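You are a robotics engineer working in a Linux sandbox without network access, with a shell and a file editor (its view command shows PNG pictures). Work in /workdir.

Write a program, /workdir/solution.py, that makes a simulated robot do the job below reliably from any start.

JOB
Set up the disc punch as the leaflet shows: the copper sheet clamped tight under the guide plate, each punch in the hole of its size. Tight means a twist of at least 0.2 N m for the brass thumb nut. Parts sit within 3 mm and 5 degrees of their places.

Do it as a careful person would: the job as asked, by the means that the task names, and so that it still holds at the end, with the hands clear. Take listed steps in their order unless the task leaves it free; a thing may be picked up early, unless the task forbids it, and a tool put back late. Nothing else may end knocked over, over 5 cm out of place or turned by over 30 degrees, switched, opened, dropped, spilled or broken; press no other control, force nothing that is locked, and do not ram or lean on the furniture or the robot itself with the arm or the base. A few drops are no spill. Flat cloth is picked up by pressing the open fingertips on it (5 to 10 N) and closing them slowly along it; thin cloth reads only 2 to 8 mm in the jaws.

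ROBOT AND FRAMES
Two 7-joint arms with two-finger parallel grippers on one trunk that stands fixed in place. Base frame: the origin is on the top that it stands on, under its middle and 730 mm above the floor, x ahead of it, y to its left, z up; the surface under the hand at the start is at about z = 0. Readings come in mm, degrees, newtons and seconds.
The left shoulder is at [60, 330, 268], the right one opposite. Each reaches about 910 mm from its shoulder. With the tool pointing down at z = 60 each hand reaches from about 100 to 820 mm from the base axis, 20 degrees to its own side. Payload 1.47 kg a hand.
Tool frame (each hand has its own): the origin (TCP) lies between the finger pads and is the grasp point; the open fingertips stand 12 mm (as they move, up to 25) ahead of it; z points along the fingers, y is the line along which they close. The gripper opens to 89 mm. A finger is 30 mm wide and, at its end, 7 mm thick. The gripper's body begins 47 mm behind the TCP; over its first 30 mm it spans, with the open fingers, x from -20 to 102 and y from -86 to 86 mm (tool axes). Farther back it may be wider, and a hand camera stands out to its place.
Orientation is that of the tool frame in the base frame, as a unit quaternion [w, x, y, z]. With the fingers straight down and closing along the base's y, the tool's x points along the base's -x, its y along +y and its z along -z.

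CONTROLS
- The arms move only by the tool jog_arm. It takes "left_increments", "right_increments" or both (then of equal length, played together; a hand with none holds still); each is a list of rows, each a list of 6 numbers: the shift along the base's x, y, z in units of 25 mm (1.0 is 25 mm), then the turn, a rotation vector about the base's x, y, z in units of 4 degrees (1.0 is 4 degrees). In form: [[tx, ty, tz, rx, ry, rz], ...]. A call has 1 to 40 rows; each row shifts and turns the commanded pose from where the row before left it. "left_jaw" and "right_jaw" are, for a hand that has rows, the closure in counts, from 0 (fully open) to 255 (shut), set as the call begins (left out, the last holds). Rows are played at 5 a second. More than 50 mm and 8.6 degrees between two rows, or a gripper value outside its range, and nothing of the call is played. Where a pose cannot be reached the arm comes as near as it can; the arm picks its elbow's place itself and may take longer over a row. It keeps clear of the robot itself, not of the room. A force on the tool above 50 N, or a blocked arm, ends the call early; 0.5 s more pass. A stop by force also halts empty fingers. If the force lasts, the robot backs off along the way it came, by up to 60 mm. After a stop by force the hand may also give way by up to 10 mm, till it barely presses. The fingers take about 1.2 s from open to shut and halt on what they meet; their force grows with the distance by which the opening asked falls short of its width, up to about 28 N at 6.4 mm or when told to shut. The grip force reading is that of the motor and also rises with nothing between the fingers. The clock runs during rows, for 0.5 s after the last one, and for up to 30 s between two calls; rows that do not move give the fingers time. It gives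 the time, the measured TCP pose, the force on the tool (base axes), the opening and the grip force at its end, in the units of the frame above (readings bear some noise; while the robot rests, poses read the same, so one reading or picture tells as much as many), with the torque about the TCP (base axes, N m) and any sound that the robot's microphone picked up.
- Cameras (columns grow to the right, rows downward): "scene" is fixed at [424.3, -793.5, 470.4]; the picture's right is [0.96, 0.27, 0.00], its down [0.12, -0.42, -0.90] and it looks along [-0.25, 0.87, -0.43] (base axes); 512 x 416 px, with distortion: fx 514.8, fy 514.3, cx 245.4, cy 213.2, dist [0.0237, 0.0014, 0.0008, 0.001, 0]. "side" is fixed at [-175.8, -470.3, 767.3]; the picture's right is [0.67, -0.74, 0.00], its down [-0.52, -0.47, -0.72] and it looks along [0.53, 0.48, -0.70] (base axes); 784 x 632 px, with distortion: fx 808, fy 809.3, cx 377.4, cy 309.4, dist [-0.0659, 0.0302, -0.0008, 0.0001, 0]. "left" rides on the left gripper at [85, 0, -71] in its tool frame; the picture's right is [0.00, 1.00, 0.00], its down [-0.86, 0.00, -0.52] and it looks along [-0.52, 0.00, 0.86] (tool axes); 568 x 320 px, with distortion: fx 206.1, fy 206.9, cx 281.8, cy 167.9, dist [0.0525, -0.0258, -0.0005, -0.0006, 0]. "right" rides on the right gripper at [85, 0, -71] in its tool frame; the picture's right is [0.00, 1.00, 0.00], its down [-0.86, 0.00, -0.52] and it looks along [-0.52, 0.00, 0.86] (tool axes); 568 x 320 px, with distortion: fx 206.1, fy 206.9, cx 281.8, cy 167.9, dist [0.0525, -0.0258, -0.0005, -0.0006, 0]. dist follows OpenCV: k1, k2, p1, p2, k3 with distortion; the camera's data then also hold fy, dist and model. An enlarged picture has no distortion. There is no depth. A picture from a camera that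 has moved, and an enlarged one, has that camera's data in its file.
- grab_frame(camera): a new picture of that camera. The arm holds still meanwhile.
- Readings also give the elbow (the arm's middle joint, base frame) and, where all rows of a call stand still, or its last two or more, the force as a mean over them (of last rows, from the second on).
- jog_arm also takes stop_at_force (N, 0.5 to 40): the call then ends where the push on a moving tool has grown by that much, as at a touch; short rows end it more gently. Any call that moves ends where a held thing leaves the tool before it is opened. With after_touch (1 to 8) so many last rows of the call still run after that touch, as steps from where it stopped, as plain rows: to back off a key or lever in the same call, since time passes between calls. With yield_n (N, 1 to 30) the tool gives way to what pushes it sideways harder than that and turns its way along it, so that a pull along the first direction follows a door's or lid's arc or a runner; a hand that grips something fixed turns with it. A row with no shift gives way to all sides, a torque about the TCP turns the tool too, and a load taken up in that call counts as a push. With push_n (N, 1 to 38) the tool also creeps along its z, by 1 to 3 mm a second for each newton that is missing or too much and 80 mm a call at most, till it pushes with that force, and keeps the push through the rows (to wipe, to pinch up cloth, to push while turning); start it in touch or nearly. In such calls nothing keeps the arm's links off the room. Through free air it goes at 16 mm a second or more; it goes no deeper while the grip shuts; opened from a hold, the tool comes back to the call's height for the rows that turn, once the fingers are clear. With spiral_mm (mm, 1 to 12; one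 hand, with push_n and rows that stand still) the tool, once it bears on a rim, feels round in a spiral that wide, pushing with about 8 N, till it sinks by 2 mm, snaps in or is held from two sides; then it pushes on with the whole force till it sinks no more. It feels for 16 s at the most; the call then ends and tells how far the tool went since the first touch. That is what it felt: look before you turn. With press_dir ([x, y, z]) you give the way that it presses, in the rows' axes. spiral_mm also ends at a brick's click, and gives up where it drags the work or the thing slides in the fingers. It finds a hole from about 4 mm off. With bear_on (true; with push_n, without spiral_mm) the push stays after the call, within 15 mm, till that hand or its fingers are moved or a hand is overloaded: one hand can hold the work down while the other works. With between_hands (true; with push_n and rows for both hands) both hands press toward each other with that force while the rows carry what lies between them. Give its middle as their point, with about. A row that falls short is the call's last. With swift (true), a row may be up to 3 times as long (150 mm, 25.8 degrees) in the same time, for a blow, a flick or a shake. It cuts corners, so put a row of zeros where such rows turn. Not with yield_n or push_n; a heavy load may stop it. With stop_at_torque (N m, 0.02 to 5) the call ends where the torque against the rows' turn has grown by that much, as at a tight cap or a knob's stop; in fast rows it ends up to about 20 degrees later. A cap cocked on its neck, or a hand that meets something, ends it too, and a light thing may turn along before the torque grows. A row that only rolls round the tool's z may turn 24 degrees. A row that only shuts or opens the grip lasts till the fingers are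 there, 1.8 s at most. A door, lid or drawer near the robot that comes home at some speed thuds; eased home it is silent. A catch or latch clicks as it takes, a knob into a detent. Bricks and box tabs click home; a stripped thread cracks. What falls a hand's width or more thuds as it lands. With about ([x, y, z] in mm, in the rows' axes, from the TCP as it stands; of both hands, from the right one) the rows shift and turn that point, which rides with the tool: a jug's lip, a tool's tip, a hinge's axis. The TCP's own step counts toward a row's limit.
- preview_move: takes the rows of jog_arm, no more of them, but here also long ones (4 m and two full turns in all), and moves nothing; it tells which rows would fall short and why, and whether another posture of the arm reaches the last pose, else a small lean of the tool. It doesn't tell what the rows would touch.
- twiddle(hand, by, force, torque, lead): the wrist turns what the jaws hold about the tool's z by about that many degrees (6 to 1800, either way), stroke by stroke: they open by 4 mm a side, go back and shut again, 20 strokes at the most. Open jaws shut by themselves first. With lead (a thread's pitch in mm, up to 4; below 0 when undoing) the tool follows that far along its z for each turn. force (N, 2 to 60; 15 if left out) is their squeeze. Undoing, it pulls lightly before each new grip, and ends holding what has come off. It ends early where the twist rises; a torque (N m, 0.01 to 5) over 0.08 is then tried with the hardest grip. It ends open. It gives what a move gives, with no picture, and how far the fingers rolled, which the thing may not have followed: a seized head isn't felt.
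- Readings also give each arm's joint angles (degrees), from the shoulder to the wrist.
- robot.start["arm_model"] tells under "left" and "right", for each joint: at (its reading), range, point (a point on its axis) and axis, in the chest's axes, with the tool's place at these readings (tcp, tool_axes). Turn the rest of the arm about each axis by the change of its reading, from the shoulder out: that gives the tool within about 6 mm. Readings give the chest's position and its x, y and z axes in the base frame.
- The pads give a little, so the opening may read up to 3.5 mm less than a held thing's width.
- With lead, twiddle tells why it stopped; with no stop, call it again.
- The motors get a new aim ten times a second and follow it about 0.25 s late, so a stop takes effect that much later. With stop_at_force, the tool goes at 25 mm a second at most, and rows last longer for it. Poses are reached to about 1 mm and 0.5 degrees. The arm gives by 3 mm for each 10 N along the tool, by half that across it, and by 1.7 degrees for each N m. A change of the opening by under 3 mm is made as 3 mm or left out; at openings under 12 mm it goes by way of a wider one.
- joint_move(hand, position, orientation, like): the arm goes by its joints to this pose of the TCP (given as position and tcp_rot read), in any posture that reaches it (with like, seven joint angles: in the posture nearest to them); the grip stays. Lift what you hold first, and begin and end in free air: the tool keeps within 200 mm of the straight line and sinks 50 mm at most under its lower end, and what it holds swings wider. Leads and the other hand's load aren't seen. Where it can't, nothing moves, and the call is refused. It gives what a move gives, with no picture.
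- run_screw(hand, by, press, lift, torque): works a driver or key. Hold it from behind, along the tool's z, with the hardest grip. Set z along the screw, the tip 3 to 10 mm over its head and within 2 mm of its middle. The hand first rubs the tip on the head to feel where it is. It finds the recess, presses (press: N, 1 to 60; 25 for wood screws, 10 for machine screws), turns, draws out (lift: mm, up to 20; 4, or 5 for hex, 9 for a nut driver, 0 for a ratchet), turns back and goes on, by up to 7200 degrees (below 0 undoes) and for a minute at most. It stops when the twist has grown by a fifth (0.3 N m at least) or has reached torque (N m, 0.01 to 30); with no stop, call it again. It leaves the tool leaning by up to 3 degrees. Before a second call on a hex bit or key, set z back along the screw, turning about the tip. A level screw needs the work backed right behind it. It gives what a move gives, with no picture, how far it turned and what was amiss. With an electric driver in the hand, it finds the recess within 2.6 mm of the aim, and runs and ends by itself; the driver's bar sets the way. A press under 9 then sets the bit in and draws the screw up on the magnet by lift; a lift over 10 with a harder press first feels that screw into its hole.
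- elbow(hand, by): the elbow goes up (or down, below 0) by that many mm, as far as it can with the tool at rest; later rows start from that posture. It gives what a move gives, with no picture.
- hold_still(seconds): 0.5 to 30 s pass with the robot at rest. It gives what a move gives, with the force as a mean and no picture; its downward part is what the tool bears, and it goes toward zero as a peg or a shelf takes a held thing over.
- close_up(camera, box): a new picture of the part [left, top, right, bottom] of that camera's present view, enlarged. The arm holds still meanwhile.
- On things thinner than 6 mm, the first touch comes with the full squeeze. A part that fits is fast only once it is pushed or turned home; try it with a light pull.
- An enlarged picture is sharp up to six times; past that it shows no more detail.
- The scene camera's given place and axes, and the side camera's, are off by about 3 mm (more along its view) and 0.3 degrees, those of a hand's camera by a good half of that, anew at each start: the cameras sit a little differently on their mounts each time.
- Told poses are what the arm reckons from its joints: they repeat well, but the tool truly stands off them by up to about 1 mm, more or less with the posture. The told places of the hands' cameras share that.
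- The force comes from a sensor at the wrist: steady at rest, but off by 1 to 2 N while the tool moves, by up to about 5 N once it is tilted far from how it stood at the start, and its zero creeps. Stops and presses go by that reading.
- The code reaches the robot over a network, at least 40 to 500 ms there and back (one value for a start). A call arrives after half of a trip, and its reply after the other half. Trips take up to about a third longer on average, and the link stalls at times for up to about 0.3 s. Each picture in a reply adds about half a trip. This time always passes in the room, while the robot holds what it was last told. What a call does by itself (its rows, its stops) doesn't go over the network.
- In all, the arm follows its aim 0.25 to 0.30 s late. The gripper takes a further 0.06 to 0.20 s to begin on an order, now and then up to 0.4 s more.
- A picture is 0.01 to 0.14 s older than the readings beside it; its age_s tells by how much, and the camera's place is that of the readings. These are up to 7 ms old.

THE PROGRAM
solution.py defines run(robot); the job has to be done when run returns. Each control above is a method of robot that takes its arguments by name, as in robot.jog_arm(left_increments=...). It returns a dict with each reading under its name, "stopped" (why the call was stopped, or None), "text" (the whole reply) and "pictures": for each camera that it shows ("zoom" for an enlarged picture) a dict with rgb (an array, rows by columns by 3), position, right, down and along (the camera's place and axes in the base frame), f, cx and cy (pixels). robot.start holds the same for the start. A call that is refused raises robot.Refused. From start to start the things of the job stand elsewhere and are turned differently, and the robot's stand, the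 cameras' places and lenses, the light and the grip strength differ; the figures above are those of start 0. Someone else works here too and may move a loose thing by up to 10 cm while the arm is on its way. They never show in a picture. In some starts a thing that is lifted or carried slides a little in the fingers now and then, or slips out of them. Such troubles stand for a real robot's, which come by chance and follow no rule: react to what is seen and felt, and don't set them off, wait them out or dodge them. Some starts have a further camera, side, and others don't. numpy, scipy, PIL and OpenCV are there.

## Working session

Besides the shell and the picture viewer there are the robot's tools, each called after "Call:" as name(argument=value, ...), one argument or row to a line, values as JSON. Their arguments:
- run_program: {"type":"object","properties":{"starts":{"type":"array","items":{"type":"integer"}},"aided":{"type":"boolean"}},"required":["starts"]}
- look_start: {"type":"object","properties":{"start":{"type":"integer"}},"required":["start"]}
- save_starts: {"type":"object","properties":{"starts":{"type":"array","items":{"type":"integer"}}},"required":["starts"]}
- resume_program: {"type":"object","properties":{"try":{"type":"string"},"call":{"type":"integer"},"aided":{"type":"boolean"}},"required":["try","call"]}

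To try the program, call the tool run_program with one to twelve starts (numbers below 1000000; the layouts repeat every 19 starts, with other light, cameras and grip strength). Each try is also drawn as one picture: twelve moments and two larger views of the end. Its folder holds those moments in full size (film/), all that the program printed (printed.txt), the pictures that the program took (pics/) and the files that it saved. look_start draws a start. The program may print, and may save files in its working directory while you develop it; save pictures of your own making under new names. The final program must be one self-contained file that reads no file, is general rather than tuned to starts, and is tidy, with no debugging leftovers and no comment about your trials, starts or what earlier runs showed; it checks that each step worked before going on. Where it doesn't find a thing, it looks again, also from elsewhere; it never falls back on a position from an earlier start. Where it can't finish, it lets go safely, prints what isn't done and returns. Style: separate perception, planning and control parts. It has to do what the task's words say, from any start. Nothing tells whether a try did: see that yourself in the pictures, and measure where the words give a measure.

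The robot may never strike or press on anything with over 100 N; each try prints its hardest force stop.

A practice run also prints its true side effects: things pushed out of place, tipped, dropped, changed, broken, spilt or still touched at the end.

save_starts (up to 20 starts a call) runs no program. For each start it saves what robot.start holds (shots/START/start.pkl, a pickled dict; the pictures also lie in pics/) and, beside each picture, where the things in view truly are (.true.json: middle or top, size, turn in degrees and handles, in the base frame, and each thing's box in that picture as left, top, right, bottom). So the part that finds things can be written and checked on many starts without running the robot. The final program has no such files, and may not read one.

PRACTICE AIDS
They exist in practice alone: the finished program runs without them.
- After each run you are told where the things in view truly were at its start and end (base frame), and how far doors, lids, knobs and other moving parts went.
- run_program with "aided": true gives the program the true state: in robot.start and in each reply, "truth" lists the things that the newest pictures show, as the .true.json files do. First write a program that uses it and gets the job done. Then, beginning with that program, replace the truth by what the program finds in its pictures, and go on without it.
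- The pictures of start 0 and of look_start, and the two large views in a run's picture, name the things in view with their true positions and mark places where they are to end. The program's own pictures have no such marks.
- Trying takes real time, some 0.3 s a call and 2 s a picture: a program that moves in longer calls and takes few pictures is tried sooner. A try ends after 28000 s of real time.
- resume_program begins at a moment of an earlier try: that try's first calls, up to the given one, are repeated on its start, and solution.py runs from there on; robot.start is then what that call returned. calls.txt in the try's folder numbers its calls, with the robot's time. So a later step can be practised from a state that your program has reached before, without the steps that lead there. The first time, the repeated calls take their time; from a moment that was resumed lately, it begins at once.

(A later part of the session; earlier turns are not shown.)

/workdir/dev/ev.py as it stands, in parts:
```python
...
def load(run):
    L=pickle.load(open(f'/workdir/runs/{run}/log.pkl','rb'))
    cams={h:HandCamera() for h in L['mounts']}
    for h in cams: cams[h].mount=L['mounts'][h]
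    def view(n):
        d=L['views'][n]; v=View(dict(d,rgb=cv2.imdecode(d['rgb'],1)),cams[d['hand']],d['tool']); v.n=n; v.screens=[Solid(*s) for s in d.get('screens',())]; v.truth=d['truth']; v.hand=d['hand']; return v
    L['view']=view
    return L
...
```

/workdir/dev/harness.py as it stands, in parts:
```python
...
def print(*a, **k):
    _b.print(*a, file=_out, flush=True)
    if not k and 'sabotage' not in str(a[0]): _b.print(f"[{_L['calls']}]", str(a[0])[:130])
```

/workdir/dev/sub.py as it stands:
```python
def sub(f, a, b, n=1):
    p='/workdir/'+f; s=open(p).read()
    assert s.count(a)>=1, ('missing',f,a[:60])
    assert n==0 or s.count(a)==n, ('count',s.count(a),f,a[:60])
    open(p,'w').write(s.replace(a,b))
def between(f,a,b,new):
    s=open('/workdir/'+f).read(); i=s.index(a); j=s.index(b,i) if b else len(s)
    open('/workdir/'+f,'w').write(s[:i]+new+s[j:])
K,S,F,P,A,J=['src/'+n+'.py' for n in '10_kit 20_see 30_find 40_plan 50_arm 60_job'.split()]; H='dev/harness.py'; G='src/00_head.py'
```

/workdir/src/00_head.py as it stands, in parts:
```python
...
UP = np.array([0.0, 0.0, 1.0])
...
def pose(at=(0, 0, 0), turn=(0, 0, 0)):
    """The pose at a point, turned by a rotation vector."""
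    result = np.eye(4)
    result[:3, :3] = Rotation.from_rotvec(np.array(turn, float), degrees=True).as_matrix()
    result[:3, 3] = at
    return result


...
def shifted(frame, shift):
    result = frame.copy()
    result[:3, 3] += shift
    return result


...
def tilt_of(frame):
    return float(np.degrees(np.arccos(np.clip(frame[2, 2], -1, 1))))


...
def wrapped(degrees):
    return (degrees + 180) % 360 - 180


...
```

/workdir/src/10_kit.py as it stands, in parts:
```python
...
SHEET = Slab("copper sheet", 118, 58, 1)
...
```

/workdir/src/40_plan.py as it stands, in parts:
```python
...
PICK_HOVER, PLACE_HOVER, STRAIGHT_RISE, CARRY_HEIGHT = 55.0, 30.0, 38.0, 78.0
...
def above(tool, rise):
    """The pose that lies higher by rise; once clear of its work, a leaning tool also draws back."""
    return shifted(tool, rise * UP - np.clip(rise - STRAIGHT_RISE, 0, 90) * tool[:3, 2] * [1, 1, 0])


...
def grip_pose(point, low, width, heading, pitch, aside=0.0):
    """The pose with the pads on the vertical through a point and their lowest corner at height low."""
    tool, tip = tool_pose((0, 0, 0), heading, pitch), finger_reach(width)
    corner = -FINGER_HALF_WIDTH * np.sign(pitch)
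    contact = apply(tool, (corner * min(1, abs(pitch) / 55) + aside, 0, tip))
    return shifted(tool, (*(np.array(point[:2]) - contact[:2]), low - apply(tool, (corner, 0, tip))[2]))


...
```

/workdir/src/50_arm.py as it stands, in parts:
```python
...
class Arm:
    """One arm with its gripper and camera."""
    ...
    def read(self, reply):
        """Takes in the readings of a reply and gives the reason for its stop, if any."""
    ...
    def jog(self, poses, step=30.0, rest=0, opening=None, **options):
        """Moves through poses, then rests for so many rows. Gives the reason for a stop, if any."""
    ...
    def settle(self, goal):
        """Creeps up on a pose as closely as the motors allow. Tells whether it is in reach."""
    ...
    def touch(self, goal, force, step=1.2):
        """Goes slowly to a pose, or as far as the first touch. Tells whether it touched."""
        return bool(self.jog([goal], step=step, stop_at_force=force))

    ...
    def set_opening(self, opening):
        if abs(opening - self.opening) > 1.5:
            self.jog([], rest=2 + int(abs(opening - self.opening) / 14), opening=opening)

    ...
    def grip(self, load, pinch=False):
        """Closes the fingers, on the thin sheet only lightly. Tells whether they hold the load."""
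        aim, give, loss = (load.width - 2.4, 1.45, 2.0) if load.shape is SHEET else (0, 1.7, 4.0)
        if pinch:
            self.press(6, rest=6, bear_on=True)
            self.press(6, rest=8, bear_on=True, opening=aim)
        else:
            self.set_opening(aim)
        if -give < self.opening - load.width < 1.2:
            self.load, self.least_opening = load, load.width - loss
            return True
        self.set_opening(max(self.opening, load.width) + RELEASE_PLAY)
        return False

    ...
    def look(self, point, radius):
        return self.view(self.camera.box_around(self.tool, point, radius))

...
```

```bash
cd /workdir && grep -n "def is_pinch" -B3 -A75 src/40_plan.py; grep -n "SHEET\b" src/10_kit.py; grep -n "RELEASE_PLAY" src/*.py | head -3
```

```text
304-            yield 7 + abs(aside) / 3, [ground @ grip_pose((aside, 0), 2.5, shape.width, heading, 0)]
305-
306-
307:def is_pinch(part, grasp):
308-    """Whether the fingertips can't get under the sheet's edges, and have to press on what it lies on."""
309-    return part.shape is SHEET and 0 < fingertip_height(grasp, SHEET.width) - part.bottom < 3
310-
311-
312-def lying_grasps(part, pitch):
313-    """Across a round part's axis, or by its two ends."""
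314-    shape, headings = part.shape, bearing(part.pose[:, 2]) + np.array([0, 180])
315-    depths = (NUT.head / 2,) if shape is NUT else (18, 6, 32, 48)
316-    for (cost, depth), bite, heading in itertools.product(enumerate(depths), (9, 3), headings):
317-        point = apply(part.pose, -depth * UP)
318-        low = max(point[2] - bite, part.bottom + 0.8)
319-        yield cost + 6 / bite, [grip_pose(point, low, shape.width, heading, pitch)]
320-    if shape is NUT and abs(pitch) > 30:  # with the fingertips short of its foot, so that it can be stood up
321-        tool = grip_pose(part.top, part.bottom + 0.8, shape.width, headings[int(pitch < 0)], pitch)
322-        past_foot = -shape.height - fingertip_height(inverse(part.pose) @ tool, shape.width)
323-        yield 1, [shifted(tool, (past_foot + 0.5) * direction(headings[0]))]
324-    if abs(tilt_of(part.pose) - 90) < 12 and abs(pitch) <= 30:
325-        low = part.bottom + shape.width / 4
326-        for aside, heading in itertools.product((0, -7, 7, -13, 13), headings + 90):
327-            yield 3 + abs(aside) / 8, [grip_pose(part.middle, low, shape.height, heading, pitch, aside)]
328-
329-
330-def standing_grasps(part, pitch):
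331-    """Across a round part, from any side."""
332-    shape = part.shape
333-    outward = bearing(min((part.top - shoulder for shoulder in SHOULDERS.values()), key=length))
334-    headings = outward + np.arange(0, 360, 15)
335-    holds = list(itertools.product((14.5, 7.5) if shape is NUT else (28, 20, 12), (0, -7, 7)))
336-    if shape is not NUT and abs(pitch) > 20:  # by the pads' foremost corner, which keeps the hand back
337-        holds.append((32, 10 * np.sign(pitch) + pitch / 7))
338-    for bite, aside in holds:
339-        low = part.bottom + shape.height - bite
340-        yield (70 / bite + abs(aside) / 8,
341-               [grip_pose(part.top, low, shape.width, heading, pitch, aside) for heading in headings])
342-
343-
344-def grasps(part, pitch):
345-    """Ways to take a part, as (cost, tool poses that all hold it alike)."""
346-    if isinstance(part.shape, Slab):
347-        return slab_grasps(part, pitch)
348-    return lying_grasps(part, pitch) if 8 < tilt_of(part.pose) < 172 else standing_grasps(part, pitch)
349-
350-
351-def placements(scene, hand, load, target, spins, without=None):
352-    """The tool poses that put a load at a pose turned by one of the spins: (cost, pose), best first."""
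353-    solids, found = scene.obstacles(without), []
354-    for spin in spins:
355-        tool = level(origin(target), spin) @ shifted(target, -origin(target)) @ inverse(load.grip)
356-        if points_down(tool):
357-            cost = awkwardness(scene, solids, hand, tool, load.width + RELEASE_PLAY)
358-            if load.shape is SHEET:  # it is held lightly, so it is swung as little as may be
359-                cost += length(turn_of(tool @ inverse(load.source))) / 30
360-            found.append((cost, tool))
361-    return sorted((item for item in found if item[0] < np.inf), key=lambda item: item[0])
362-
363-
364-def free_spots(scene, hand, without=None):
365-    """Places on the table near the die that have much room about them, best first."""
366-    spots = scene.die.top * [1, 1, 0] + lattice((240, 240, 0), 20)
367-    reach = length((spots - SHOULDERS[hand])[:, :2])
368-    room = np.min([solid.distance(spots + 8 * UP) for solid in scene.obstacles(without)], axis=0)
369-    usable = (reach > 240) & (reach < 560) & (room > 35) & (spots[:, 0] > 130)
370-    kept = []
371-    for spot in spots[usable][np.argsort((np.abs(reach - 370) / 12 - np.minimum(room, 105))[usable])]:
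372-        if all(length(spot - other) > 50 for other in kept):
373-            kept.append(spot)
374-    return kept[:5]
375-
376-
377-def lean(part, tool):
378-    """By how much the tool would have to lean to hold the part upright."""
379-    return 180 - tilt_of(inverse(tool) @ part.pose)
380-
381-
382-def can_be_raised(scene, part):
136:SHEET = Slab("copper sheet", 118, 58, 1)
202:    return (0, 180) if shape is SHEET else range(0, 360, 15)
src/40_plan.py:11:RELEASE_PLAY, STEEP_PITCH = 5.0, 55
src/40_plan.py:357:            cost = awkwardness(scene, solids, hand, tool, load.width + RELEASE_PLAY)
src/50_arm.py:115:        self.set_opening(max(self.opening, load.width) + RELEASE_PLAY)
```

```bash
cd /workdir; cat dev/build.sh; sed -n 1,60p dev/harness.py; sed -n 220,232p runs/056_start28/calls.txt | cut -c1-200; grep -c . runs/056_start28/trace.txt; grep "grip \(True\|False\)" runs/056_start28/trace.txt | cut -c1-120; sed -n 280,305p src/40_plan.py; grep -n "def fingertip_height" -A22 src/*.py | cut -d- -f2- | head -50
```

```text
cd /workdir; cat src/*.py "$@" > solution.py; python -m py_compile solution.py && wc -l solution.py


# ---------------- development harness ----------------
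import pickle as _pk, time as _tm, traceback as _tb
np.set_printoptions(precision=1, suppress=True, linewidth=200)
_L = dict(t=0, truth=None, calls=0, views=[], events=[], job=None)
def _P(p): return 'None' if p is None else f"{p.shape.name} {p.top} yaw{yaw_of(p.pose):.1f} tilt{tilt_of(p.pose):.1f} q{p.quality:.2f}"
def _T(T): return f"{origin(T)} h{tool_angles(T)[0]:.0f} p{tool_angles(T)[1]:.0f}"
def _say(*a): print(f"[{_L['calls']}|{_L['t']:.0f}]", *a, flush=True)
def _truth(shape, near):
    key = {10:'ten m',12:'twelve',14:'fourteen',16:'sixteen',19:'nineteen',22:'twenty-two',25:'twenty-five'}.get(shape.width) if isinstance(shape,Punch) else shape.name
    ts = [t for t in (_L['truth'] or []) if key in t['name']]
    return min(ts, key=lambda t: length(near - t['centre'])) if ts else None
def _err(p):
    t = p and _truth(p.shape, p.middle)
    return f"err{p.middle - t['centre']} ttilt{t.get('tilt',0)}" if t else ''
class _Robot:
    def __init__(s, r): s._r = r; s.start = r.start; s.Refused = r.Refused
    def __getattr__(s, n):
        f = getattr(s._r, n)
        def g(**k):
            if _L['calls'] > _G.get('_MAX', 1500): raise RuntimeError('call cap')
            r = f(**k); _L['calls'] += 1; _L['t'] = r.get('time', _L['t']); _L['truth'] = r.get('truth', _L['truth']); 
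            if 'left_position' in r and n != 'preview_move': _L['prev'] = _L.get('last', r); _L['last'] = r
            if n == 'preview_move' and 'fall short' in r['text']: _say('  preview', r['text'][r['text'].index('fall short'):][10:130])
            if n in ('twiddle','elbow') or 'push_n' in k:
                h = _L['job'].arm.hand
                _say(' ', n, {a:b for a,b in k.items() if a in('torque','spiral_mm')}, r[h+'_position'], r[h+'_gripper_width'], (r['stopped'] or '').split('): ')[-1][:60], r.get('fingers rolled',''), r.get(f'the {h} tool went since the first touch',''))
            if n == 'jog_arm' and 'short' in r['text']: _say('  JOG', [l for l in r['text'].split('\n') if 'short' in l])
            snd = [l for l in r['text'].split('\n') if 'sound' in l or 'heard' in l]
            if snd: _say('  SOUND', snd)
            return r
        return g
def _wrap(owner, name, show):
    f = owner[name] if isinstance(owner, dict) else getattr(owner, name)
    def g(*a, **k):
        r = f(*a, **k); m = show(r, *a, **k)
        if m: _say(name, m)
        return r
    owner.__setitem__(name, g) if isinstance(owner, dict) else setattr(owner, name, g)
def _keep(r, v, picture, camera, tool):
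    v.n = len(_L['views']); _L['views'].append(dict(rgb=cv2.imencode('.png',picture['rgb'])[1], f=picture['f'], cx=picture['cx'], cy=picture['cy'], tool=tool, hand=_L['job'].arm.hand, truth=_L['truth'], call=_L['calls']))
def _ev(kind, views, shape, frame, r):
    _L['events'].append((kind, [v.n for v in views], shape.name, frame.copy(), r and (r.shape.name, r.pose.copy(), r.quality)))
    for v in views: _L['views'][v.n]['screens'] = [(s.pose, tuple(s.half), s.round) for s in v.screens]
    return f"#{len(_L['events'])-1} "
_G = globals()
_wrap(View, '__init__', _keep)
_wrap(_G, 'identify', lambda r, vs, g, m: _ev('identify', vs, g.shape, g.pose, r) + f"{g.top} -> {_P(r)} {_err(r)}")
_wrap(_G, 'follow_up', lambda r, v, p: _ev('follow', [v], p.shape, p.pose, r) + (f"d{r.top - p.top} q{r.quality:.2f} {_err(r)}" if r else 'NONE exp' + _err(p)))
_wrap(_G, 'grip_seen', lambda r, v, s, g: _ev('grip', [v], s, g, r) + f"{origin(g)} d{r.top - origin(g)} turn{turn_of(r.pose @ inverse(g))[1]:.1f} q{r.quality:.2f} {_err(Part(s, v.tool @ r.pose))}")
_wrap(_G, 'work_error', lambda r, vs, w: _ev('work', vs, w.shape, w.pose, Part(w.shape, r @ w.pose)) + f"d{origin(r @ w.pose) - w.top} {yaw_of(r):.1f}")
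_wrap(Job, 'calibrate', lambda r, j: f"{j.arm.hand} {_P(j.scene.die)} mount{origin(j.arm.camera.mount) - origin(HandCamera.NOMINAL)}")
_wrap(Job, 'count_parts', lambda r, j, vs: _ev('survey', vs, DIE, j.scene.die.pose, None) + ' '.join(f"{p.shape.name[:5]}:{p.quality:.2f}" for p in j.scene.loose) + f" missing {[s.name for s in j.missing()]}")
_wrap(Arm, 'grip', lambda r, a, l, *x: f"{r} {a.hand} {l.shape.name} {_T(a.tool)} w{a.opening} f{_L['last'][a.hand+'_grip_force']}")
_wrap(Job, 'lower_into_seat', lambda r, j, t: f"{r} {_T(j.arm.tool)} off{j.arm.load.at(j.arm.tool).top - origin(t)}")
_wrap(Job, 'drag', lambda r, j, p: _P(p) + ' ' + _T(j.arm.tool))
_wrap(Job, 'set_down', lambda r, j: _P(j.scene.loose[-1]))
_wrap(Arm, 'touch', lambda r, a, goal, force, **k: r and a.tool[2,3]-goal[2,3] > (6 if a.load else 1) and f"gap {a.tool[2,3]-goal[2,3]:.1f} {_L['last'][a.hand+'_wrist_force']} was {_L['prev'][a.hand+'_wrist_force']} {_L['last']['stopped'][:22]}")
_wrap(Job, 'take_hold', lambda r, j, p, g: not r and f"FAILED {j.arm.hand} {_T(g)} at {_T(j.arm.tool)}")
220 407.9 s preview_move
221 416.6 s jog_arm
222 418.1 s jog_arm
223 418.2 s close_up
224 419.9 s jog_arm
225 421.2 s jog_arm
226 429.9 s jog_arm
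227 431.1 s jog_arm
228 433.0 s jog_arm
229 435.7 s jog_arm
230 437.1 s jog_arm
231 439.0 s jog_arm
232 439.2 s preview_move
120
[85|163] grip True left copper sheet [270.7 152.3  30.5] h113 p0 w58.0 f4.3
[181|339] grip True left thumb nut [282.4 -27.   27.5] h159 p0 w26.0 f27.8
[230|437] grip False right copper sheet [311.9  16.4  20.4] h-102 p-0 w63.2 f0.0
[247|482] grip False left copper sheet [312.5  17.5  20.2] h79 p-0 w63.6 f0.3
[258|511] grip False left copper sheet [314.5  16.   20.7] h-100 p-0 w63.6 f0.1
[277|557] grip False right copper sheet [315.1  16.7  20.1] h79 p0 w63.2 f0.0
[317|654] grip False right copper sheet [284.3  15.4  20.3] h-100 p-0 w63.2 f0.0
[335|698] grip False left copper sheet [283.5  15.   20.4] h80 p0 w62.8 f0.1
[349|730] grip False left copper sheet [285.3  14.8  23. ] h-100 p-0 w63.6 f0.1
[365|772] grip False right copper sheet [284.8  15.3  20.1] h80 p0 w63.6 f0.1
[382|814] grip True left thumb nut [197.2  -8.1  27.4] h127 p-0 w25.6 f27.4
[417|884] grip False right copper sheet [284.7  15.5  21.9] h-100 p0 w63.2 f0.1
[436|930] grip False left copper sheet [284.7  15.2  20.8] h80 p-0 w63.2 f0.0
[450|962] grip False left copper sheet [285.7  15.5  20.6] h-100 p-0 w63.2 f0.3
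[467|1005] grip False right copper sheet [287.6  15.9  20.1] h80 p-0 w63.2 f0.3
    return tool[2, 2] < -0.45


def grip_pose(point, low, width, heading, pitch, aside=0.0):
    """The pose with the pads on the vertical through a point and their lowest corner at height low."""
    tool, tip = tool_pose((0, 0, 0), heading, pitch), finger_reach(width)
    corner = -FINGER_HALF_WIDTH * np.sign(pitch)
    contact = apply(tool, (corner * min(1, abs(pitch) / 55) + aside, 0, tip))
    return shifted(tool, (*(np.array(point[:2]) - contact[:2]), low - apply(tool, (corner, 0, tip))[2]))


def slab_grasps(part, pitch):
    """Across the width. The less the pads get of a slab, the nearer to its middle they have to be."""
    shape = part.shape
    holds = [(9.3, 14), (6.5, 7), (4.5, 0)] if shape is PLATE else [(8.0, 28), (4.5, 28)]
    for cost, (bite, leeway) in zip((2.5, 4, 7), holds):
        asides = sorted(set(np.linspace(-leeway, leeway, 5)), key=abs)
        for aside, face, heading in itertools.product(asides, faces(shape), (0, 180)):
            tool = part.pose @ face @ grip_pose((aside, 0), -bite, shape.width, heading, pitch)
            if points_down(tool) and clears_table(tool, shape.width):
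                yield cost + abs(aside) / 3, [tool]
    if shape is SHEET and not pitch and tilt_of(part.pose) < 12:
        ground = level((*part.top[:2], part.bottom), yaw_of(part.pose))
        for aside, heading in itertools.product((0, -6, 6, -12, 12), (0, 180)):
            yield 7 + abs(aside) / 3, [ground @ grip_pose((aside, 0), 2.5, shape.width, heading, 0)]

src/40_plan.py:125:def fingertip_height(tool, opening):
126-    """The height of the fingertips' lowest corner."""
127-    corners = [(side * FINGER_HALF_WIDTH, 0, finger_reach(opening)) for side in (1, -1)]
128-    return apply(tool, corners)[:, 2].min()
129-
130-
131-def block(*ranges, spacing):
132-    """Points on the faces of a box."""
133-    axes = [np.linspace(low, high, int(np.ceil((high - low) / spacing)) + 1) for low, high in ranges]
134-    points = np.stack(np.meshgrid(*axes), axis=-1).reshape(-1, 3)
135-    return points[((points == points[0]) | (points == points[-1])).any(axis=1)]
136-
137-
138-@cache
139-def gripper_points(opening):
140-    """Points on the gripper in the tool's frame, each with the room that it should be given."""
141-    tip, gap = finger_reach(opening), opening / 2
142-    pieces = [(block((-15, 15), (gap, gap + 7), (tip - 40, tip), spacing=5), 0),            # finger
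143-              (block((-8, 8), (gap + 7, gap + 15), (tip - 40, tip - 12), spacing=5), 0),    # its rib
144-              (block((-18, 18), (gap, gap + 42), (-77, tip - 45), spacing=14), 5),          # links
145-              (block((-38, 38), (0, 60), (-150, -52), spacing=25), 8),                      # body
146-              (block((68, 112), (0, 18), (-108, -60), spacing=12), 7),                      # camera
147-              (block((-62, 80), (0, 25), (-155, -102), spacing=28), 10)]                    # its mount
```

```bash
cd /workdir && cat > dev/x_pinch.py <<'EOF'


def run(robot):
    np.set_printoptions(precision=2, suppress=True)
    last = {}
    class R:
        start = robot.start
        def __getattr__(s, n):
            def g(**k):
                r = getattr(robot, n)(**k); last.update({a: b for a, b in r.items() if b is not None}); return r
            return g
    a = Arm(R(), "right"); h = a.hand
    def sheet():
        a.look(np.array([311, 17, 1.]), 80)
        return [t for t in last['truth'] if 'copper' in t['name']][0]
    def tx(): return float(np.dot(last[h + '_torque'], a.tool[:3, 0]))
    t = sheet(); print(t)
    for press, pitch, roll, opt in TRIALS:
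        t = sheet(); c = np.array(t['centre'], float)
        yaw = -101 + wrapped(2 * (t.get('turn', t.get('yaw', 79)) + YAW0 + 101)) / 2
        g = grip_pose(c[:2], 2.5, 58, yaw, pitch) @ pose((0, 0, 0), (roll, 0, 0))
        a.set_opening(76); a.settle(shifted(g, 12 * UP)); a.set_opening(opt.get('w', 63))
        t0 = tx()
        a.touch(shifted(g, -9 * UP), force=3, step=0.8)
        a.press(press, rest=opt.get('rest', 6), bear_on=True, **opt.get('k', {}))
        s = f"P{press} p{pitch} r{roll} {opt}: z{a.tool[2,3]:.1f} tx{tx()-t0:.3f} Fz{last[h+'_wrist_force'][2]} roll{np.degrees(a.tool[2,1]):.2f}"
        a.press(press, rest=8, bear_on=True, opening=58 - opt.get('s', 2.4))
        s += f" | z{a.tool[2,3]:.1f} tx{tx()-t0:.3f} w{a.opening} f{last[h+'_grip_force']} roll{np.degrees(a.tool[2,1]):.2f}"
        T = a.tool.copy(); st = a.jog([shifted(T, 10 * UP)], step=1.5, rest=2)
        if not st: st = a.jog([shifted(T, 20 * UP), shifted(T, (10, 0, 20)), shifted(T, (0, 10, 20)), shifted(T, 20 * UP)], step=12, rest=4)
        print(s, f"-> w{a.opening}", sheet()['centre'], st[-12:])
        a.jog([shifted(T, 3.5 * UP)], step=5); a.set_opening(66); a.jog([above(T, PICK_HOVER)], step=12)
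YAW0 = 0
TRIALS = [(6, 0, 0, {}), (6, 0, 0.7, {}), (6, 0, -0.7, {}), (15, 0, 0, {}), (6, 0, 0, {'w': 70}), (6, 20, 0, {}), (6, -20, 0, {}), (12, 0, 0, {'s': 4}), (6, 0, 0, {'s': 4})]
EOF
sh dev/build.sh dev/x_pinch.py; grep -o '"name": "[^"]*copper[^}]*' shots/*/pics/*scene.true.json 2>/dev/null | head -1 | cut -c1-400; python - <<'EOF'
import pickle
L=pickle.load(open('/workdir/runs/056_start28/log.pkl','rb'))
vs=L['views'] if isinstance(L,dict) else L[0]
for v in vs:
    if v['call'] in (223,): print([t for t in v['truth'] if 'copper' in t['name']])
EOF
```

```text
2062 solution.py
shots/0/pics/000_scene.true.json:"name": "copper sheet", "centre": [225.0, 176.0, 17.0], "size": [118.0, 58.0, 1.0], "yaw": -111.0, "tilt": 0, "foot_top_z": [16.0, 17.0], "box": [253, 196, 306, 222]
[{'name': 'copper sheet', 'centre': [312.0, 17.0, 1.0], 'size': [118.0, 58.0, 1.0], 'yaw': -101.0, 'tilt': 0, 'foot_top_z': [0.0, 1.0]}]
```

Call:
resume_program(
  try="056_start28",
  call=223,
  aided=true,
)

```text
start 28: the program ran to its end; ended at 649 s after 134 calls; force stops 0; side effects: none; picture: runs/057_start28/film.png
truly, at the start (base frame, mm): copper sheet middle [271.0, 152.0, 17.0], turned -67.0 degrees; guide plate middle [363.0, 190.0, 21.0], turned -67.0 degrees; ten millimetre punch middle [428.0, -271.0, 35.0], turned -81.0 degrees; twelve millimetre punch middle [439.0, -343.0, 35.0], turned -81.0 degrees; fourteen millimetre punch middle [433.0, -307.0, 35.0], turned -81.0 degrees; sixteen millimetre punch middle [304.0, -75.0, 30.0], turned -119.0 degrees; nineteen millimetre punch middle [335.0, -145.0, 30.0], turned -43.0 degrees; twenty-two millimetre punch middle [218.0, -127.0, 30.0], turned 14.0 degrees; twenty-five millimetre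 punch middle [478.0, -149.0, 30.0], turned 160.0 degrees; brass thumb nut middle [282.0, -27.0, 9.0], turned 41.0 degrees; brass thumb nut middle [461.0, 124.0, 9.0], turned 103.0 degrees; punch stand middle [454.0, -285.0, 10.0], turned -81.0 degrees; plate rest middle [317.0, 171.0, 8.0], turned -67.0 degrees; blue t-shirt middle [388.0, -548.0, 27.0], its own corners (two of the hem, then the upper outer ends) [[437.0, -493.0, 39.0], [438.0, -644.0, 6.0], [292.0, -563.0, 5.0], [420.0, -474.0, 31.0]], the middle of its top edge [433.0, -482.0, 6.0], 25% lying open; punch leaflet middle [632.0, -48.0, 133.0], turned -90.0 degrees; green round bead middle [363.0, 352.0, 8.0], turned -90.0 degrees
truly, at the end (base frame, mm): copper sheet middle [318.0, 19.0, 1.0], turned -100.0 degrees; guide plate middle [363.0, 190.0, 21.0], turned -67.0 degrees; ten millimetre punch middle [428.0, -271.0, 35.0], turned -81.0 degrees; twelve millimetre punch middle [439.0, -343.0, 35.0], turned -81.0 degrees; fourteen millimetre punch middle [433.0, -307.0, 35.0], turned -81.0 degrees; sixteen millimetre punch middle [304.0, -75.0, 30.0], turned -119.0 degrees; nineteen millimetre punch middle [335.0, -145.0, 30.0], turned -43.0 degrees; twenty-two millimetre punch middle [218.0, -127.0, 30.0], turned 14.0 degrees; twenty-five millimetre punch middle [478.0, -149.0, 30.0], turned 160.0 degrees; brass thumb nut middle [197.0, -8.0, 9.0], turned -13.0 degrees; brass thumb nut middle [461.0, 124.0, 9.0], turned 103.0 degrees; plate rest middle [317.0, 171.0, 8.0], turned -67.0 degrees; punch leaflet middle [632.0, -48.0, 133.0], turned -90.0 degrees; silver spacer bead middle [301.0, 348.0, 5.0], turned -90.0 degrees; punch stand middle [454.0, -285.0, 10.0], turned -81.0 degrees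; green round bead middle [363.0, 352.0, 8.0], turned -90.0 degrees
{'name': 'copper sheet', 'centre': [312.0, 17.0, 1.0], 'size': [118.0, 58.0, 1.0], 'yaw': -101.0, 'tilt': 0, 'foot_top_z': [0.0, 1.0]}
P6 p0 r0 {}: z20.4 tx0.074 Fz6.2 roll0.09 | z22.4 tx-0.034 w56.1 f1.9 roll0.07 -> w55.2 [313.0, 18.0, 1.0] measured one
P6 p0 r0.7 {}: z20.1 tx-0.163 Fz6.5 roll-0.34 | z22.7 tx-0.145 w56.1 f1.6 roll-0.28 -> w55.2 [314.0, 17.0, 1.0] 
P6 p0 r-0.7 {}: z20.5 tx0.243 Fz6.0 roll0.34 | z22.6 tx0.218 w56.5 f2.0 roll0.31 -> w55.6 [314.0, 18.0, 1.0] 
P15 p0 r0 {}: z19.9 tx0.201 Fz15.2 roll-0.16 | z21.9 tx0.035 w57.1 f4.2 roll0.07 -> w55.2 [316.0, 18.0, 1.0] measured one
P6 p0 r0 {'w': 70}: z18.7 tx0.032 Fz6.2 roll0.02 | z22.8 tx0.028 w56.1 f0.1 roll-0.16 -> w56.1 [316.0, 18.0, 1.0] 
P6 p20 r0 {}: z24.1 tx-0.026 Fz5.5 roll-0.08 | z25.3 tx-0.030 w57.5 f4.8 roll-0.01 -> w57.5 [317.0, 18.0, 20.0] 
P6 p-20 r0 {}: z24.5 tx0.054 Fz5.9 roll0.01 | z25.8 tx0.058 w57.5 f5.3 roll-0.02 -> w57.1 [317.0, 17.0, 20.0] 
P12 p0 r0 {'s': 4}: z20.0 tx0.144 Fz12.1 roll-0.23 | z22.6 tx0.060 w55.6 f3.6 roll-0.02 -> w53.5 [318.0, 18.0, 1.0] measured one
P6 p0 r0 {'s': 4}: z20.4 tx-0.003 Fz5.6 roll0.00 | z23.4 tx0.087 w54.0 f1.9 roll-0.02 -> w53.1 [318.0, 19.0, 1.0]
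```

```bash
cd /workdir && sed -i 's/^TRIALS = .*/TRIALS = [(6, p, r, {}) for p in (15, -15, 30, -30, 8) for r in (0, 0.9, -0.9)] + [(3, 15, 0, {}), (10, 15, 0, {}), (10, -30, 0, {})]/' dev/x_pinch.py && sh dev/build.sh dev/x_pinch.py; grep -n "PITCHES\|def plan_picks" -A1 src/40_plan.py | head -20; sed -n '/^def plan_picks/,/^def plan_set/p' src/40_plan.py; grep -n "def clears_table" -A6 src/40_plan.py; sed -n '/^def awkwardness/,/^def /p' src/40_plan.py
```

```text
2062 solution.py
12:PITCHES = (0, -15, 15, -25, 30, -35, 45, STEEP_PITCH)
13-SAG = 12.0  # room left under a load in case it sinks in the fingers
--
443:def plan_picks(scene, part, seat):
444-    """(hand, tool pose, opening) for taking a part, best first."""
--
447:            for pitch in PITCHES for cost, tools in grasps(part, pitch) for play, risk in ((18, 0), (7, 3))]
448-    for cost, opening, tools in sorted(ways, key=lambda way: way[0]):
def plan_picks(scene, part, seat):
    """(hand, tool pose, opening) for taking a part, best first."""
    solids, ready, serial = scene.obstacles(part), [], itertools.count()
    ways = [(cost + abs(pitch) / 10 + risk, Load.taken(part, tools[0]).width + play, tools)
            for pitch in PITCHES for cost, tools in grasps(part, pitch) for play, risk in ((18, 0), (7, 3))]
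    for cost, opening, tools in sorted(ways, key=lambda way: way[0]):
        while ready and ready[0][0] < cost + 2:
            yield heapq.heappop(ready)[2:]
        for hand in SHOULDERS:
            costs = np.array([awkwardness(scene, solids, hand, tool, opening) for tool in tools])
            if costs.min() < np.inf:
                costs += cost + onward_cost(scene, hand, part, tools[0], seat)
            for index in np.argsort(costs)[:4]:
                if costs[index] < np.inf:
                    heapq.heappush(ready, (costs[index], next(serial), hand, tools[index], opening))
    while ready:
        yield heapq.heappop(ready)[2:]


def plan_drags(scene, part):
    """(hand, tool pose, shift) for drawing a part into the open with the shut fingers, best first."""
    solids = scene.obstacles(part)
    points = Load(part.shape, part.pose, None).points

    def room(shift):
        return sum(min(solid.distance(points + share * shift).min() for solid in solids)
                   for share in (0.3, 0.6, 1, 1.5))

    shifts = heapq.nlargest(5, (35 * direction(way) for way in range(0, 360, 15)), key=room)
    if isinstance(part.shape, Slab):
        spots = apply(part.pose, [(*HOLES[size], 0) for size in (22, 25, 19)])
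    else:
        spots = [part.middle + (part.middle[2] - part.bottom) * UP]
    found = []
    for (rank, shift), spot, hand in itertools.product(enumerate(shifts), spots, SHOULDERS):
        for side, pitch in itertools.product((90, -90, 0, 180), (45, -35)):
            tool = grip_pose(spot, spot[2], 0, bearing(shift) + side, pitch)
            cost = sum(awkwardness(scene, solids, hand, end, 0) for end in (tool, shifted(tool, shift)))
            cost += rank + length(spot - part.middle) / 12 + 4 * (side % 180 == 0)
            found.append((cost, hand, tool, shift))
    return [way[1:] for way in sorted(found, key=lambda way: way[0]) if way[0] < np.inf]


def lookout(hand, x, y, height):
    """A pose high over the table with the camera over (x, y), looking to the hand's own side."""
    side = SIDES[hand]
    coordinates = arm_coordinates(hand, tool_pose((x, y + 85 * side, height), 90 * side))
    coordinates[0] = np.clip(coordinates[0], 250, 620)
    return arm_pose(hand, *coordinates)


def survey_stations(hand, attempt):
    """Poses from which a hand sees its half of the table; each attempt has other ones."""
    first, last = (150, -170) if hand == "left" else (-380, 20)
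    near, far, slide = ((250, 400, 0), (400, 190, 40), (330, 410, -40))[attempt % 3]
    rows = np.arange(first, last - SIDES[hand], -80 * SIDES[hand]) + slide * SIDES[hand]
    return [lookout(hand, x, y, 330) for x, y in zip(itertools.cycle((near, far)), rows)]


def inspection_stations(hand, point):
    """Three poses that show a point from well apart."""
    x, back = np.clip(point[0], 250, 340), -SIDES[hand]
    if abs(point[1] - SHOULDERS[hand][1]) < 220:
        x = 350
    return [lookout(hand, x + dx, point[1] + back * dy, 290)
            for dx, dy in ((-70, 40), (70, 40), (0, 190))]


204:def clears_table(tool, opening):
205-    local = gripper_points(round(opening))
206-    return (apply(tool, local[:, :3])[:, 2] >= local[:, 3]).all()
207-
208-
209-def arm_is_clear(scene, posture):
210-    """Whether the wrist and the forearm keep off the tall things and over the low ones."""
def awkwardness(scene, solids, hand, tool, opening):
    """A cost for working at a pose; infinite where the arm can't be there."""
    postures = Posture(hand, tool), Posture(hand, above(tool, PICK_HOVER))
    if not all(posture.possible and arm_is_clear(scene, posture) for posture in postures):
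        return np.inf
    room = clearance(solids, tool, opening) if clears_table(tool, opening) else 0
    if room < 0.5:
        return np.inf
    points = apply(tool, gripper_points(round(opening))[:, :3])
    from_pedestal = length((points - SHOULDERS[hand])[:, :2]).min()
    return postures[0].strain + 8 / (1 + min(room, 20)) + max(0, 85 - from_pedestal) / 2


def arm_coordinates(hand, tool):
```

Call:
resume_program(
  try="056_start28",
  call=223,
  aided=true,
)

```text
start 28: the program ran to its end; ended at 889 s after 267 calls; force stops 0; side effects: none; picture: runs/058_start28/film.png
truly, at the start (base frame, mm): copper sheet middle [271.0, 152.0, 17.0], turned -67.0 degrees; guide plate middle [363.0, 190.0, 21.0], turned -67.0 degrees; ten millimetre punch middle [428.0, -271.0, 35.0], turned -81.0 degrees; twelve millimetre punch middle [439.0, -343.0, 35.0], turned -81.0 degrees; fourteen millimetre punch middle [433.0, -307.0, 35.0], turned -81.0 degrees; sixteen millimetre punch middle [304.0, -75.0, 30.0], turned -119.0 degrees; nineteen millimetre punch middle [335.0, -145.0, 30.0], turned -43.0 degrees; twenty-two millimetre punch middle [218.0, -127.0, 30.0], turned 14.0 degrees; twenty-five millimetre punch middle [478.0, -149.0, 30.0], turned 160.0 degrees; brass thumb nut middle [282.0, -27.0, 9.0], turned 41.0 degrees; brass thumb nut middle [461.0, 124.0, 9.0], turned 103.0 degrees; punch stand middle [454.0, -285.0, 10.0], turned -81.0 degrees; plate rest middle [317.0, 171.0, 8.0], turned -67.0 degrees; blue t-shirt middle [388.0, -548.0, 27.0], its own corners (two of the hem, then the upper outer ends) [[437.0, -493.0, 39.0], [438.0, -644.0, 6.0], [292.0, -563.0, 5.0], [420.0, -474.0, 31.0]], the middle of its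 top edge [433.0, -482.0, 6.0], 25% lying open; punch leaflet middle [632.0, -48.0, 133.0], turned -90.0 degrees; green round bead middle [363.0, 352.0, 8.0], turned -90.0 degrees
truly, at the end (base frame, mm): copper sheet middle [315.0, 19.0, 1.0], turned -103.0 degrees; guide plate middle [363.0, 190.0, 21.0], turned -67.0 degrees; ten millimetre punch middle [428.0, -271.0, 35.0], turned -81.0 degrees; twelve millimetre punch middle [439.0, -343.0, 35.0], turned -81.0 degrees; fourteen millimetre punch middle [433.0, -307.0, 35.0], turned -81.0 degrees; sixteen millimetre punch middle [304.0, -75.0, 30.0], turned -119.0 degrees; nineteen millimetre punch middle [335.0, -145.0, 30.0], turned -43.0 degrees; twenty-two millimetre punch middle [218.0, -127.0, 30.0], turned 14.0 degrees; twenty-five millimetre punch middle [478.0, -149.0, 30.0], turned 160.0 degrees; brass thumb nut middle [197.0, -8.0, 9.0], turned -13.0 degrees; brass thumb nut middle [461.0, 124.0, 9.0], turned 103.0 degrees; plate rest middle [317.0, 171.0, 8.0], turned -67.0 degrees; punch leaflet middle [632.0, -48.0, 133.0], turned -90.0 degrees; silver spacer bead middle [301.0, 348.0, 5.0], turned -90.0 degrees; green round bead middle [363.0, 352.0, 8.0], turned -90.0 degrees; blue barrel bead middle [425.0, 353.0, 9.0], turned -90.0 degrees
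{'name': 'copper sheet', 'centre': [312.0, 17.0, 1.0], 'size': [118.0, 58.0, 1.0], 'yaw': -101.0, 'tilt': 0, 'foot_top_z': [0.0, 1.0]}
P6 p15 r0 {}: z23.4 tx-0.121 Fz4.9 roll-0.21 | z24.7 tx-0.004 w57.5 f5.8 roll-0.05 -> w57.5 [313.0, 17.0, 20.0] 
P6 p15 r0.9 {}: z23.3 tx-0.160 Fz4.4 roll-0.46 | z24.8 tx-0.197 w57.5 f5.0 roll-0.09 -> w57.1 [313.0, 18.0, 21.0] 
P6 p15 r-0.9 {}: z23.6 tx0.281 Fz6.3 roll0.56 | z25.0 tx0.217 w56.7 f2.7 roll0.67 -> w55.6 [315.0, 18.0, 1.0] measured one
P6 p-15 r0 {}: z23.6 tx0.051 Fz3.6 roll-0.01 | z25.0 tx0.030 w57.5 f4.8 roll0.00 -> w57.1 [316.0, 18.0, 20.0] 
P6 p-15 r0.9 {}: z23.7 tx-0.134 Fz5.6 roll-0.29 | z25.1 tx-0.248 w57.1 f5.2 roll-0.21 -> w57.1 [317.0, 17.0, 20.0] 
P6 p-15 r-0.9 {}: z24.0 tx0.178 Fz6.2 roll0.57 | z25.2 tx0.214 w57.1 f4.8 roll0.20 -> w57.1 [316.0, 18.0, 20.0] 
P6 p30 r0 {}: z25.0 tx0.073 Fz4.1 roll-0.01 | z26.0 tx0.031 w57.5 f4.4 roll0.01 -> w57.5 [317.0, 18.0, 21.0] 
P6 p30 r0.9 {}: z24.8 tx-0.145 Fz4.5 roll-0.42 | z26.2 tx-0.155 w57.5 f5.1 roll-0.34 -> w57.5 [320.0, 18.0, 21.0] 
P6 p30 r-0.9 {}: z24.9 tx0.257 Fz7.0 roll0.59 | z26.7 tx0.059 w56.7 f1.7 roll0.71 -> w56.1 [319.0, 18.0, 1.0] 
P6 p-30 r0 {}: z25.5 tx0.032 Fz6.2 roll-0.05 | z26.6 tx0.052 w57.5 f5.2 roll-0.06 -> w57.5 [319.0, 19.0, 21.0] 
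P6 p-30 r0.9 {}: z25.6 tx-0.143 Fz5.9 roll-0.28 | z26.4 tx-0.215 w57.5 f5.4 roll-0.19 -> w57.5 [319.0, 19.0, 20.0] 
P6 p-30 r-0.9 {}: z25.6 tx0.170 Fz6.2 roll0.49 | z26.5 tx0.215 w57.5 f5.0 roll0.16 -> w57.5 [317.0, 19.0, 20.0] 
P6 p8 r0 {}: z22.2 tx0.099 Fz6.4 roll-0.01 | z23.7 tx0.058 w57.1 f4.0 roll0.04 -> w55.6 [316.0, 19.0, 1.0] measured one
P6 p8 r0.9 {}: z22.3 tx-0.173 Fz5.4 roll-0.60 | z23.9 tx-0.150 w57.1 f4.6 roll-0.46 -> w57.1 [317.0, 19.0, 21.0] 
P6 p8 r-0.9 {}: z22.1 tx0.195 Fz6.8 roll0.30 | z24.0 tx0.224 w57.1 f3.5 roll0.66 -> w55.6 [317.0, 19.0, 1.0] measured one
P3 p15 r0 {}: z23.9 tx-0.021 Fz3.6 roll0.02 | z24.7 tx-0.100 w57.5 f4.0 roll-0.01 -> w57.1 [316.0, 18.0, 20.0] 
P10 p15 r0 {}: z23.3 tx0.074 Fz9.0 roll0.12 | z24.5 tx0.185 w57.5 f3.9 roll-0.06 -> w57.1 [316.0, 19.0, 20.0] 
P10 p-30 r0 {}: z25.5 tx0.046 Fz9.5 roll-0.08 | z26.5 tx0.014 w57.5 f6.0 roll-0.01 -> w57.5 [315.0, 19.0, 21.0]
```

```bash
cd /workdir && python - <<'EOF'
exec(open('/workdir/dev/sub.py').read())
sub(P,"""    if shape is SHEET and not pitch and tilt_of(part.pose) < 12:
""","""    if shape is SHEET and 0 < abs(pitch) < 40 and tilt_of(part.pose) < 12:  # by the fingertips' corners
""")
sub(P,"""(0, -6, 6, -12, 12), (0, 180)):
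            yield 7 + abs(aside) / 3, [ground @ grip_pose((aside, 0), 2.5, shape.width, heading, 0)]""","""(0, -4, 4, -9, 9), (0, 180)):
            yield 7 + abs(aside) / 2, [ground @ grip_pose((aside, 0), 2.5, shape.width, heading, pitch)]""")
sub(A,"1.45, 2.0","1.1, 2.0")
EOF
cat dev/sabot_late.py dev/_cfg.py dev/only_slabs.py
```

```text
# ---------------- sabotage: drops parts ----------------
SETBACKS_ALLOWED = 22
_S = dict(rng=None, dropped=set(), step=None, plan=None)
_DROP = globals().get('_DROP', lambda i, rng: rng.random() < (0.7 if i < 2 else 0.5))
def _let_go(arm, where):
    load, arm.load = arm.load, None
    _say('SABOTAGE', load.shape.name, where, _T(arm.tool))
    return load
_pick0 = Job.pick
def _pick(j, part, step):
    if _S['rng'] is None: _S['rng'] = np.random.default_rng(int(abs(j.scene.die.top[0]) * 1e4) + globals().get('_SEED', 0))
    if not _pick0(j, part, step): return False
    rng = _S['rng']
    if step not in _S['dropped']:
        _S['dropped'].add(step)
        if STEPS.index(step) == globals().get('_REAR'):
            h = j.arm.hand
            for k in range(30):
                T = arm_pose(h, rng.uniform(190, 260), -SIDES[h] * rng.uniform(108 - k / 2, 140 - k), j.arm.tool[2, 3] + 20, 180, rng.choice([0, -12, -25]))
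                if j.travel(T):
                    load = _let_go(j.arm, 'rear'); j.arm.jog([], rest=4, opening=load.width + 8)
                    raise Setback('sabotage')
            _say('no way to the rear')
        elif _DROP(STEPS.index(step), rng):
            if False:
                load = _let_go(j.arm, 'lift'); j.arm.jog([], rest=4, opening=load.width + 4)
                raise Setback('sabotage')
            _S['plan'] = rng.uniform(0.56, 0.74)
    return True
Job.pick = _pick
_move0 = Arm.move
def _move(a, poses, **k):
    if a.load and _S['plan'] and len(poses) > 2:
        n = max(1, int(_S['plan'] * (len(poses) - 1))); _S['plan'] = None
        _move0(a, poses[:n], **k)
        load = _let_go(a, f'route {n}/{len(poses)}')
        if isinstance(load.shape, Slab): a.jog([], rest=4, opening=load.width + 4)
        else: a.jog(poses[n:n + 3], opening=load.width + 4)
        raise Setback('sabotage')
    return _move0(a, poses, **k)
Arm.move = _move
_inst1 = Job.install
def _inst2(j, step):
    global STEPS
    try: _inst1(j, step)
    except Unfinished as e:
        print('GIVEUP ' + str(e))
        if isinstance(step.shape, Slab): raise
        j.free_hand(); _S.setdefault('skip', set()).add(step)
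def _inst3(j, step):
    if step not in _S.get('skip', ()): _inst2(j, step)
Job.install = _inst3
Job.tighten = lambda j: setattr(j, 'tight', True)
_ltd = Job.left_to_do
Job.left_to_do = lambda j: _ltd(j)[len(_S.get('skip', ())):]

_DROP=lambda i,rng: i==0; _SEED=5; _MAX=480

_inst_o = Job.install
def _inst_only(j, step):
    if not isinstance(step.shape, Slab): raise Unfinished('test over')
    _inst_o(j, step)
Job.install = _inst_only
```

```bash
cd /workdir && grep -n "by the fingertips' corners" -A3 src/40_plan.py && grep -n "1.1, 2.0" src/50_arm.py && sed -i 's/_MAX=480/_MAX=330/' dev/_cfg.py && sh dev/build.sh dev/harness.py dev/_cfg.py dev/sabot_late.py dev/only_slabs.py && ls runs | tail -3
```

```text
301:    if shape is SHEET and 0 < abs(pitch) < 40 and tilt_of(part.pose) < 12:  # by the fingertips' corners
302-        ground = level((*part.top[:2], part.bottom), yaw_of(part.pose))
303-        for aside, heading in itertools.product((0, -4, 4, -9, 9), (0, 180)):
304-            yield 7 + abs(aside) / 2, [ground @ grip_pose((aside, 0), 2.5, shape.width, heading, pitch)]
106:        aim, give, loss = (load.width - 2.4, 1.1, 2.0) if load.shape is SHEET else (0, 1.7, 4.0)
2190 solution.py
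056_start30
057_start28
058_start28
```

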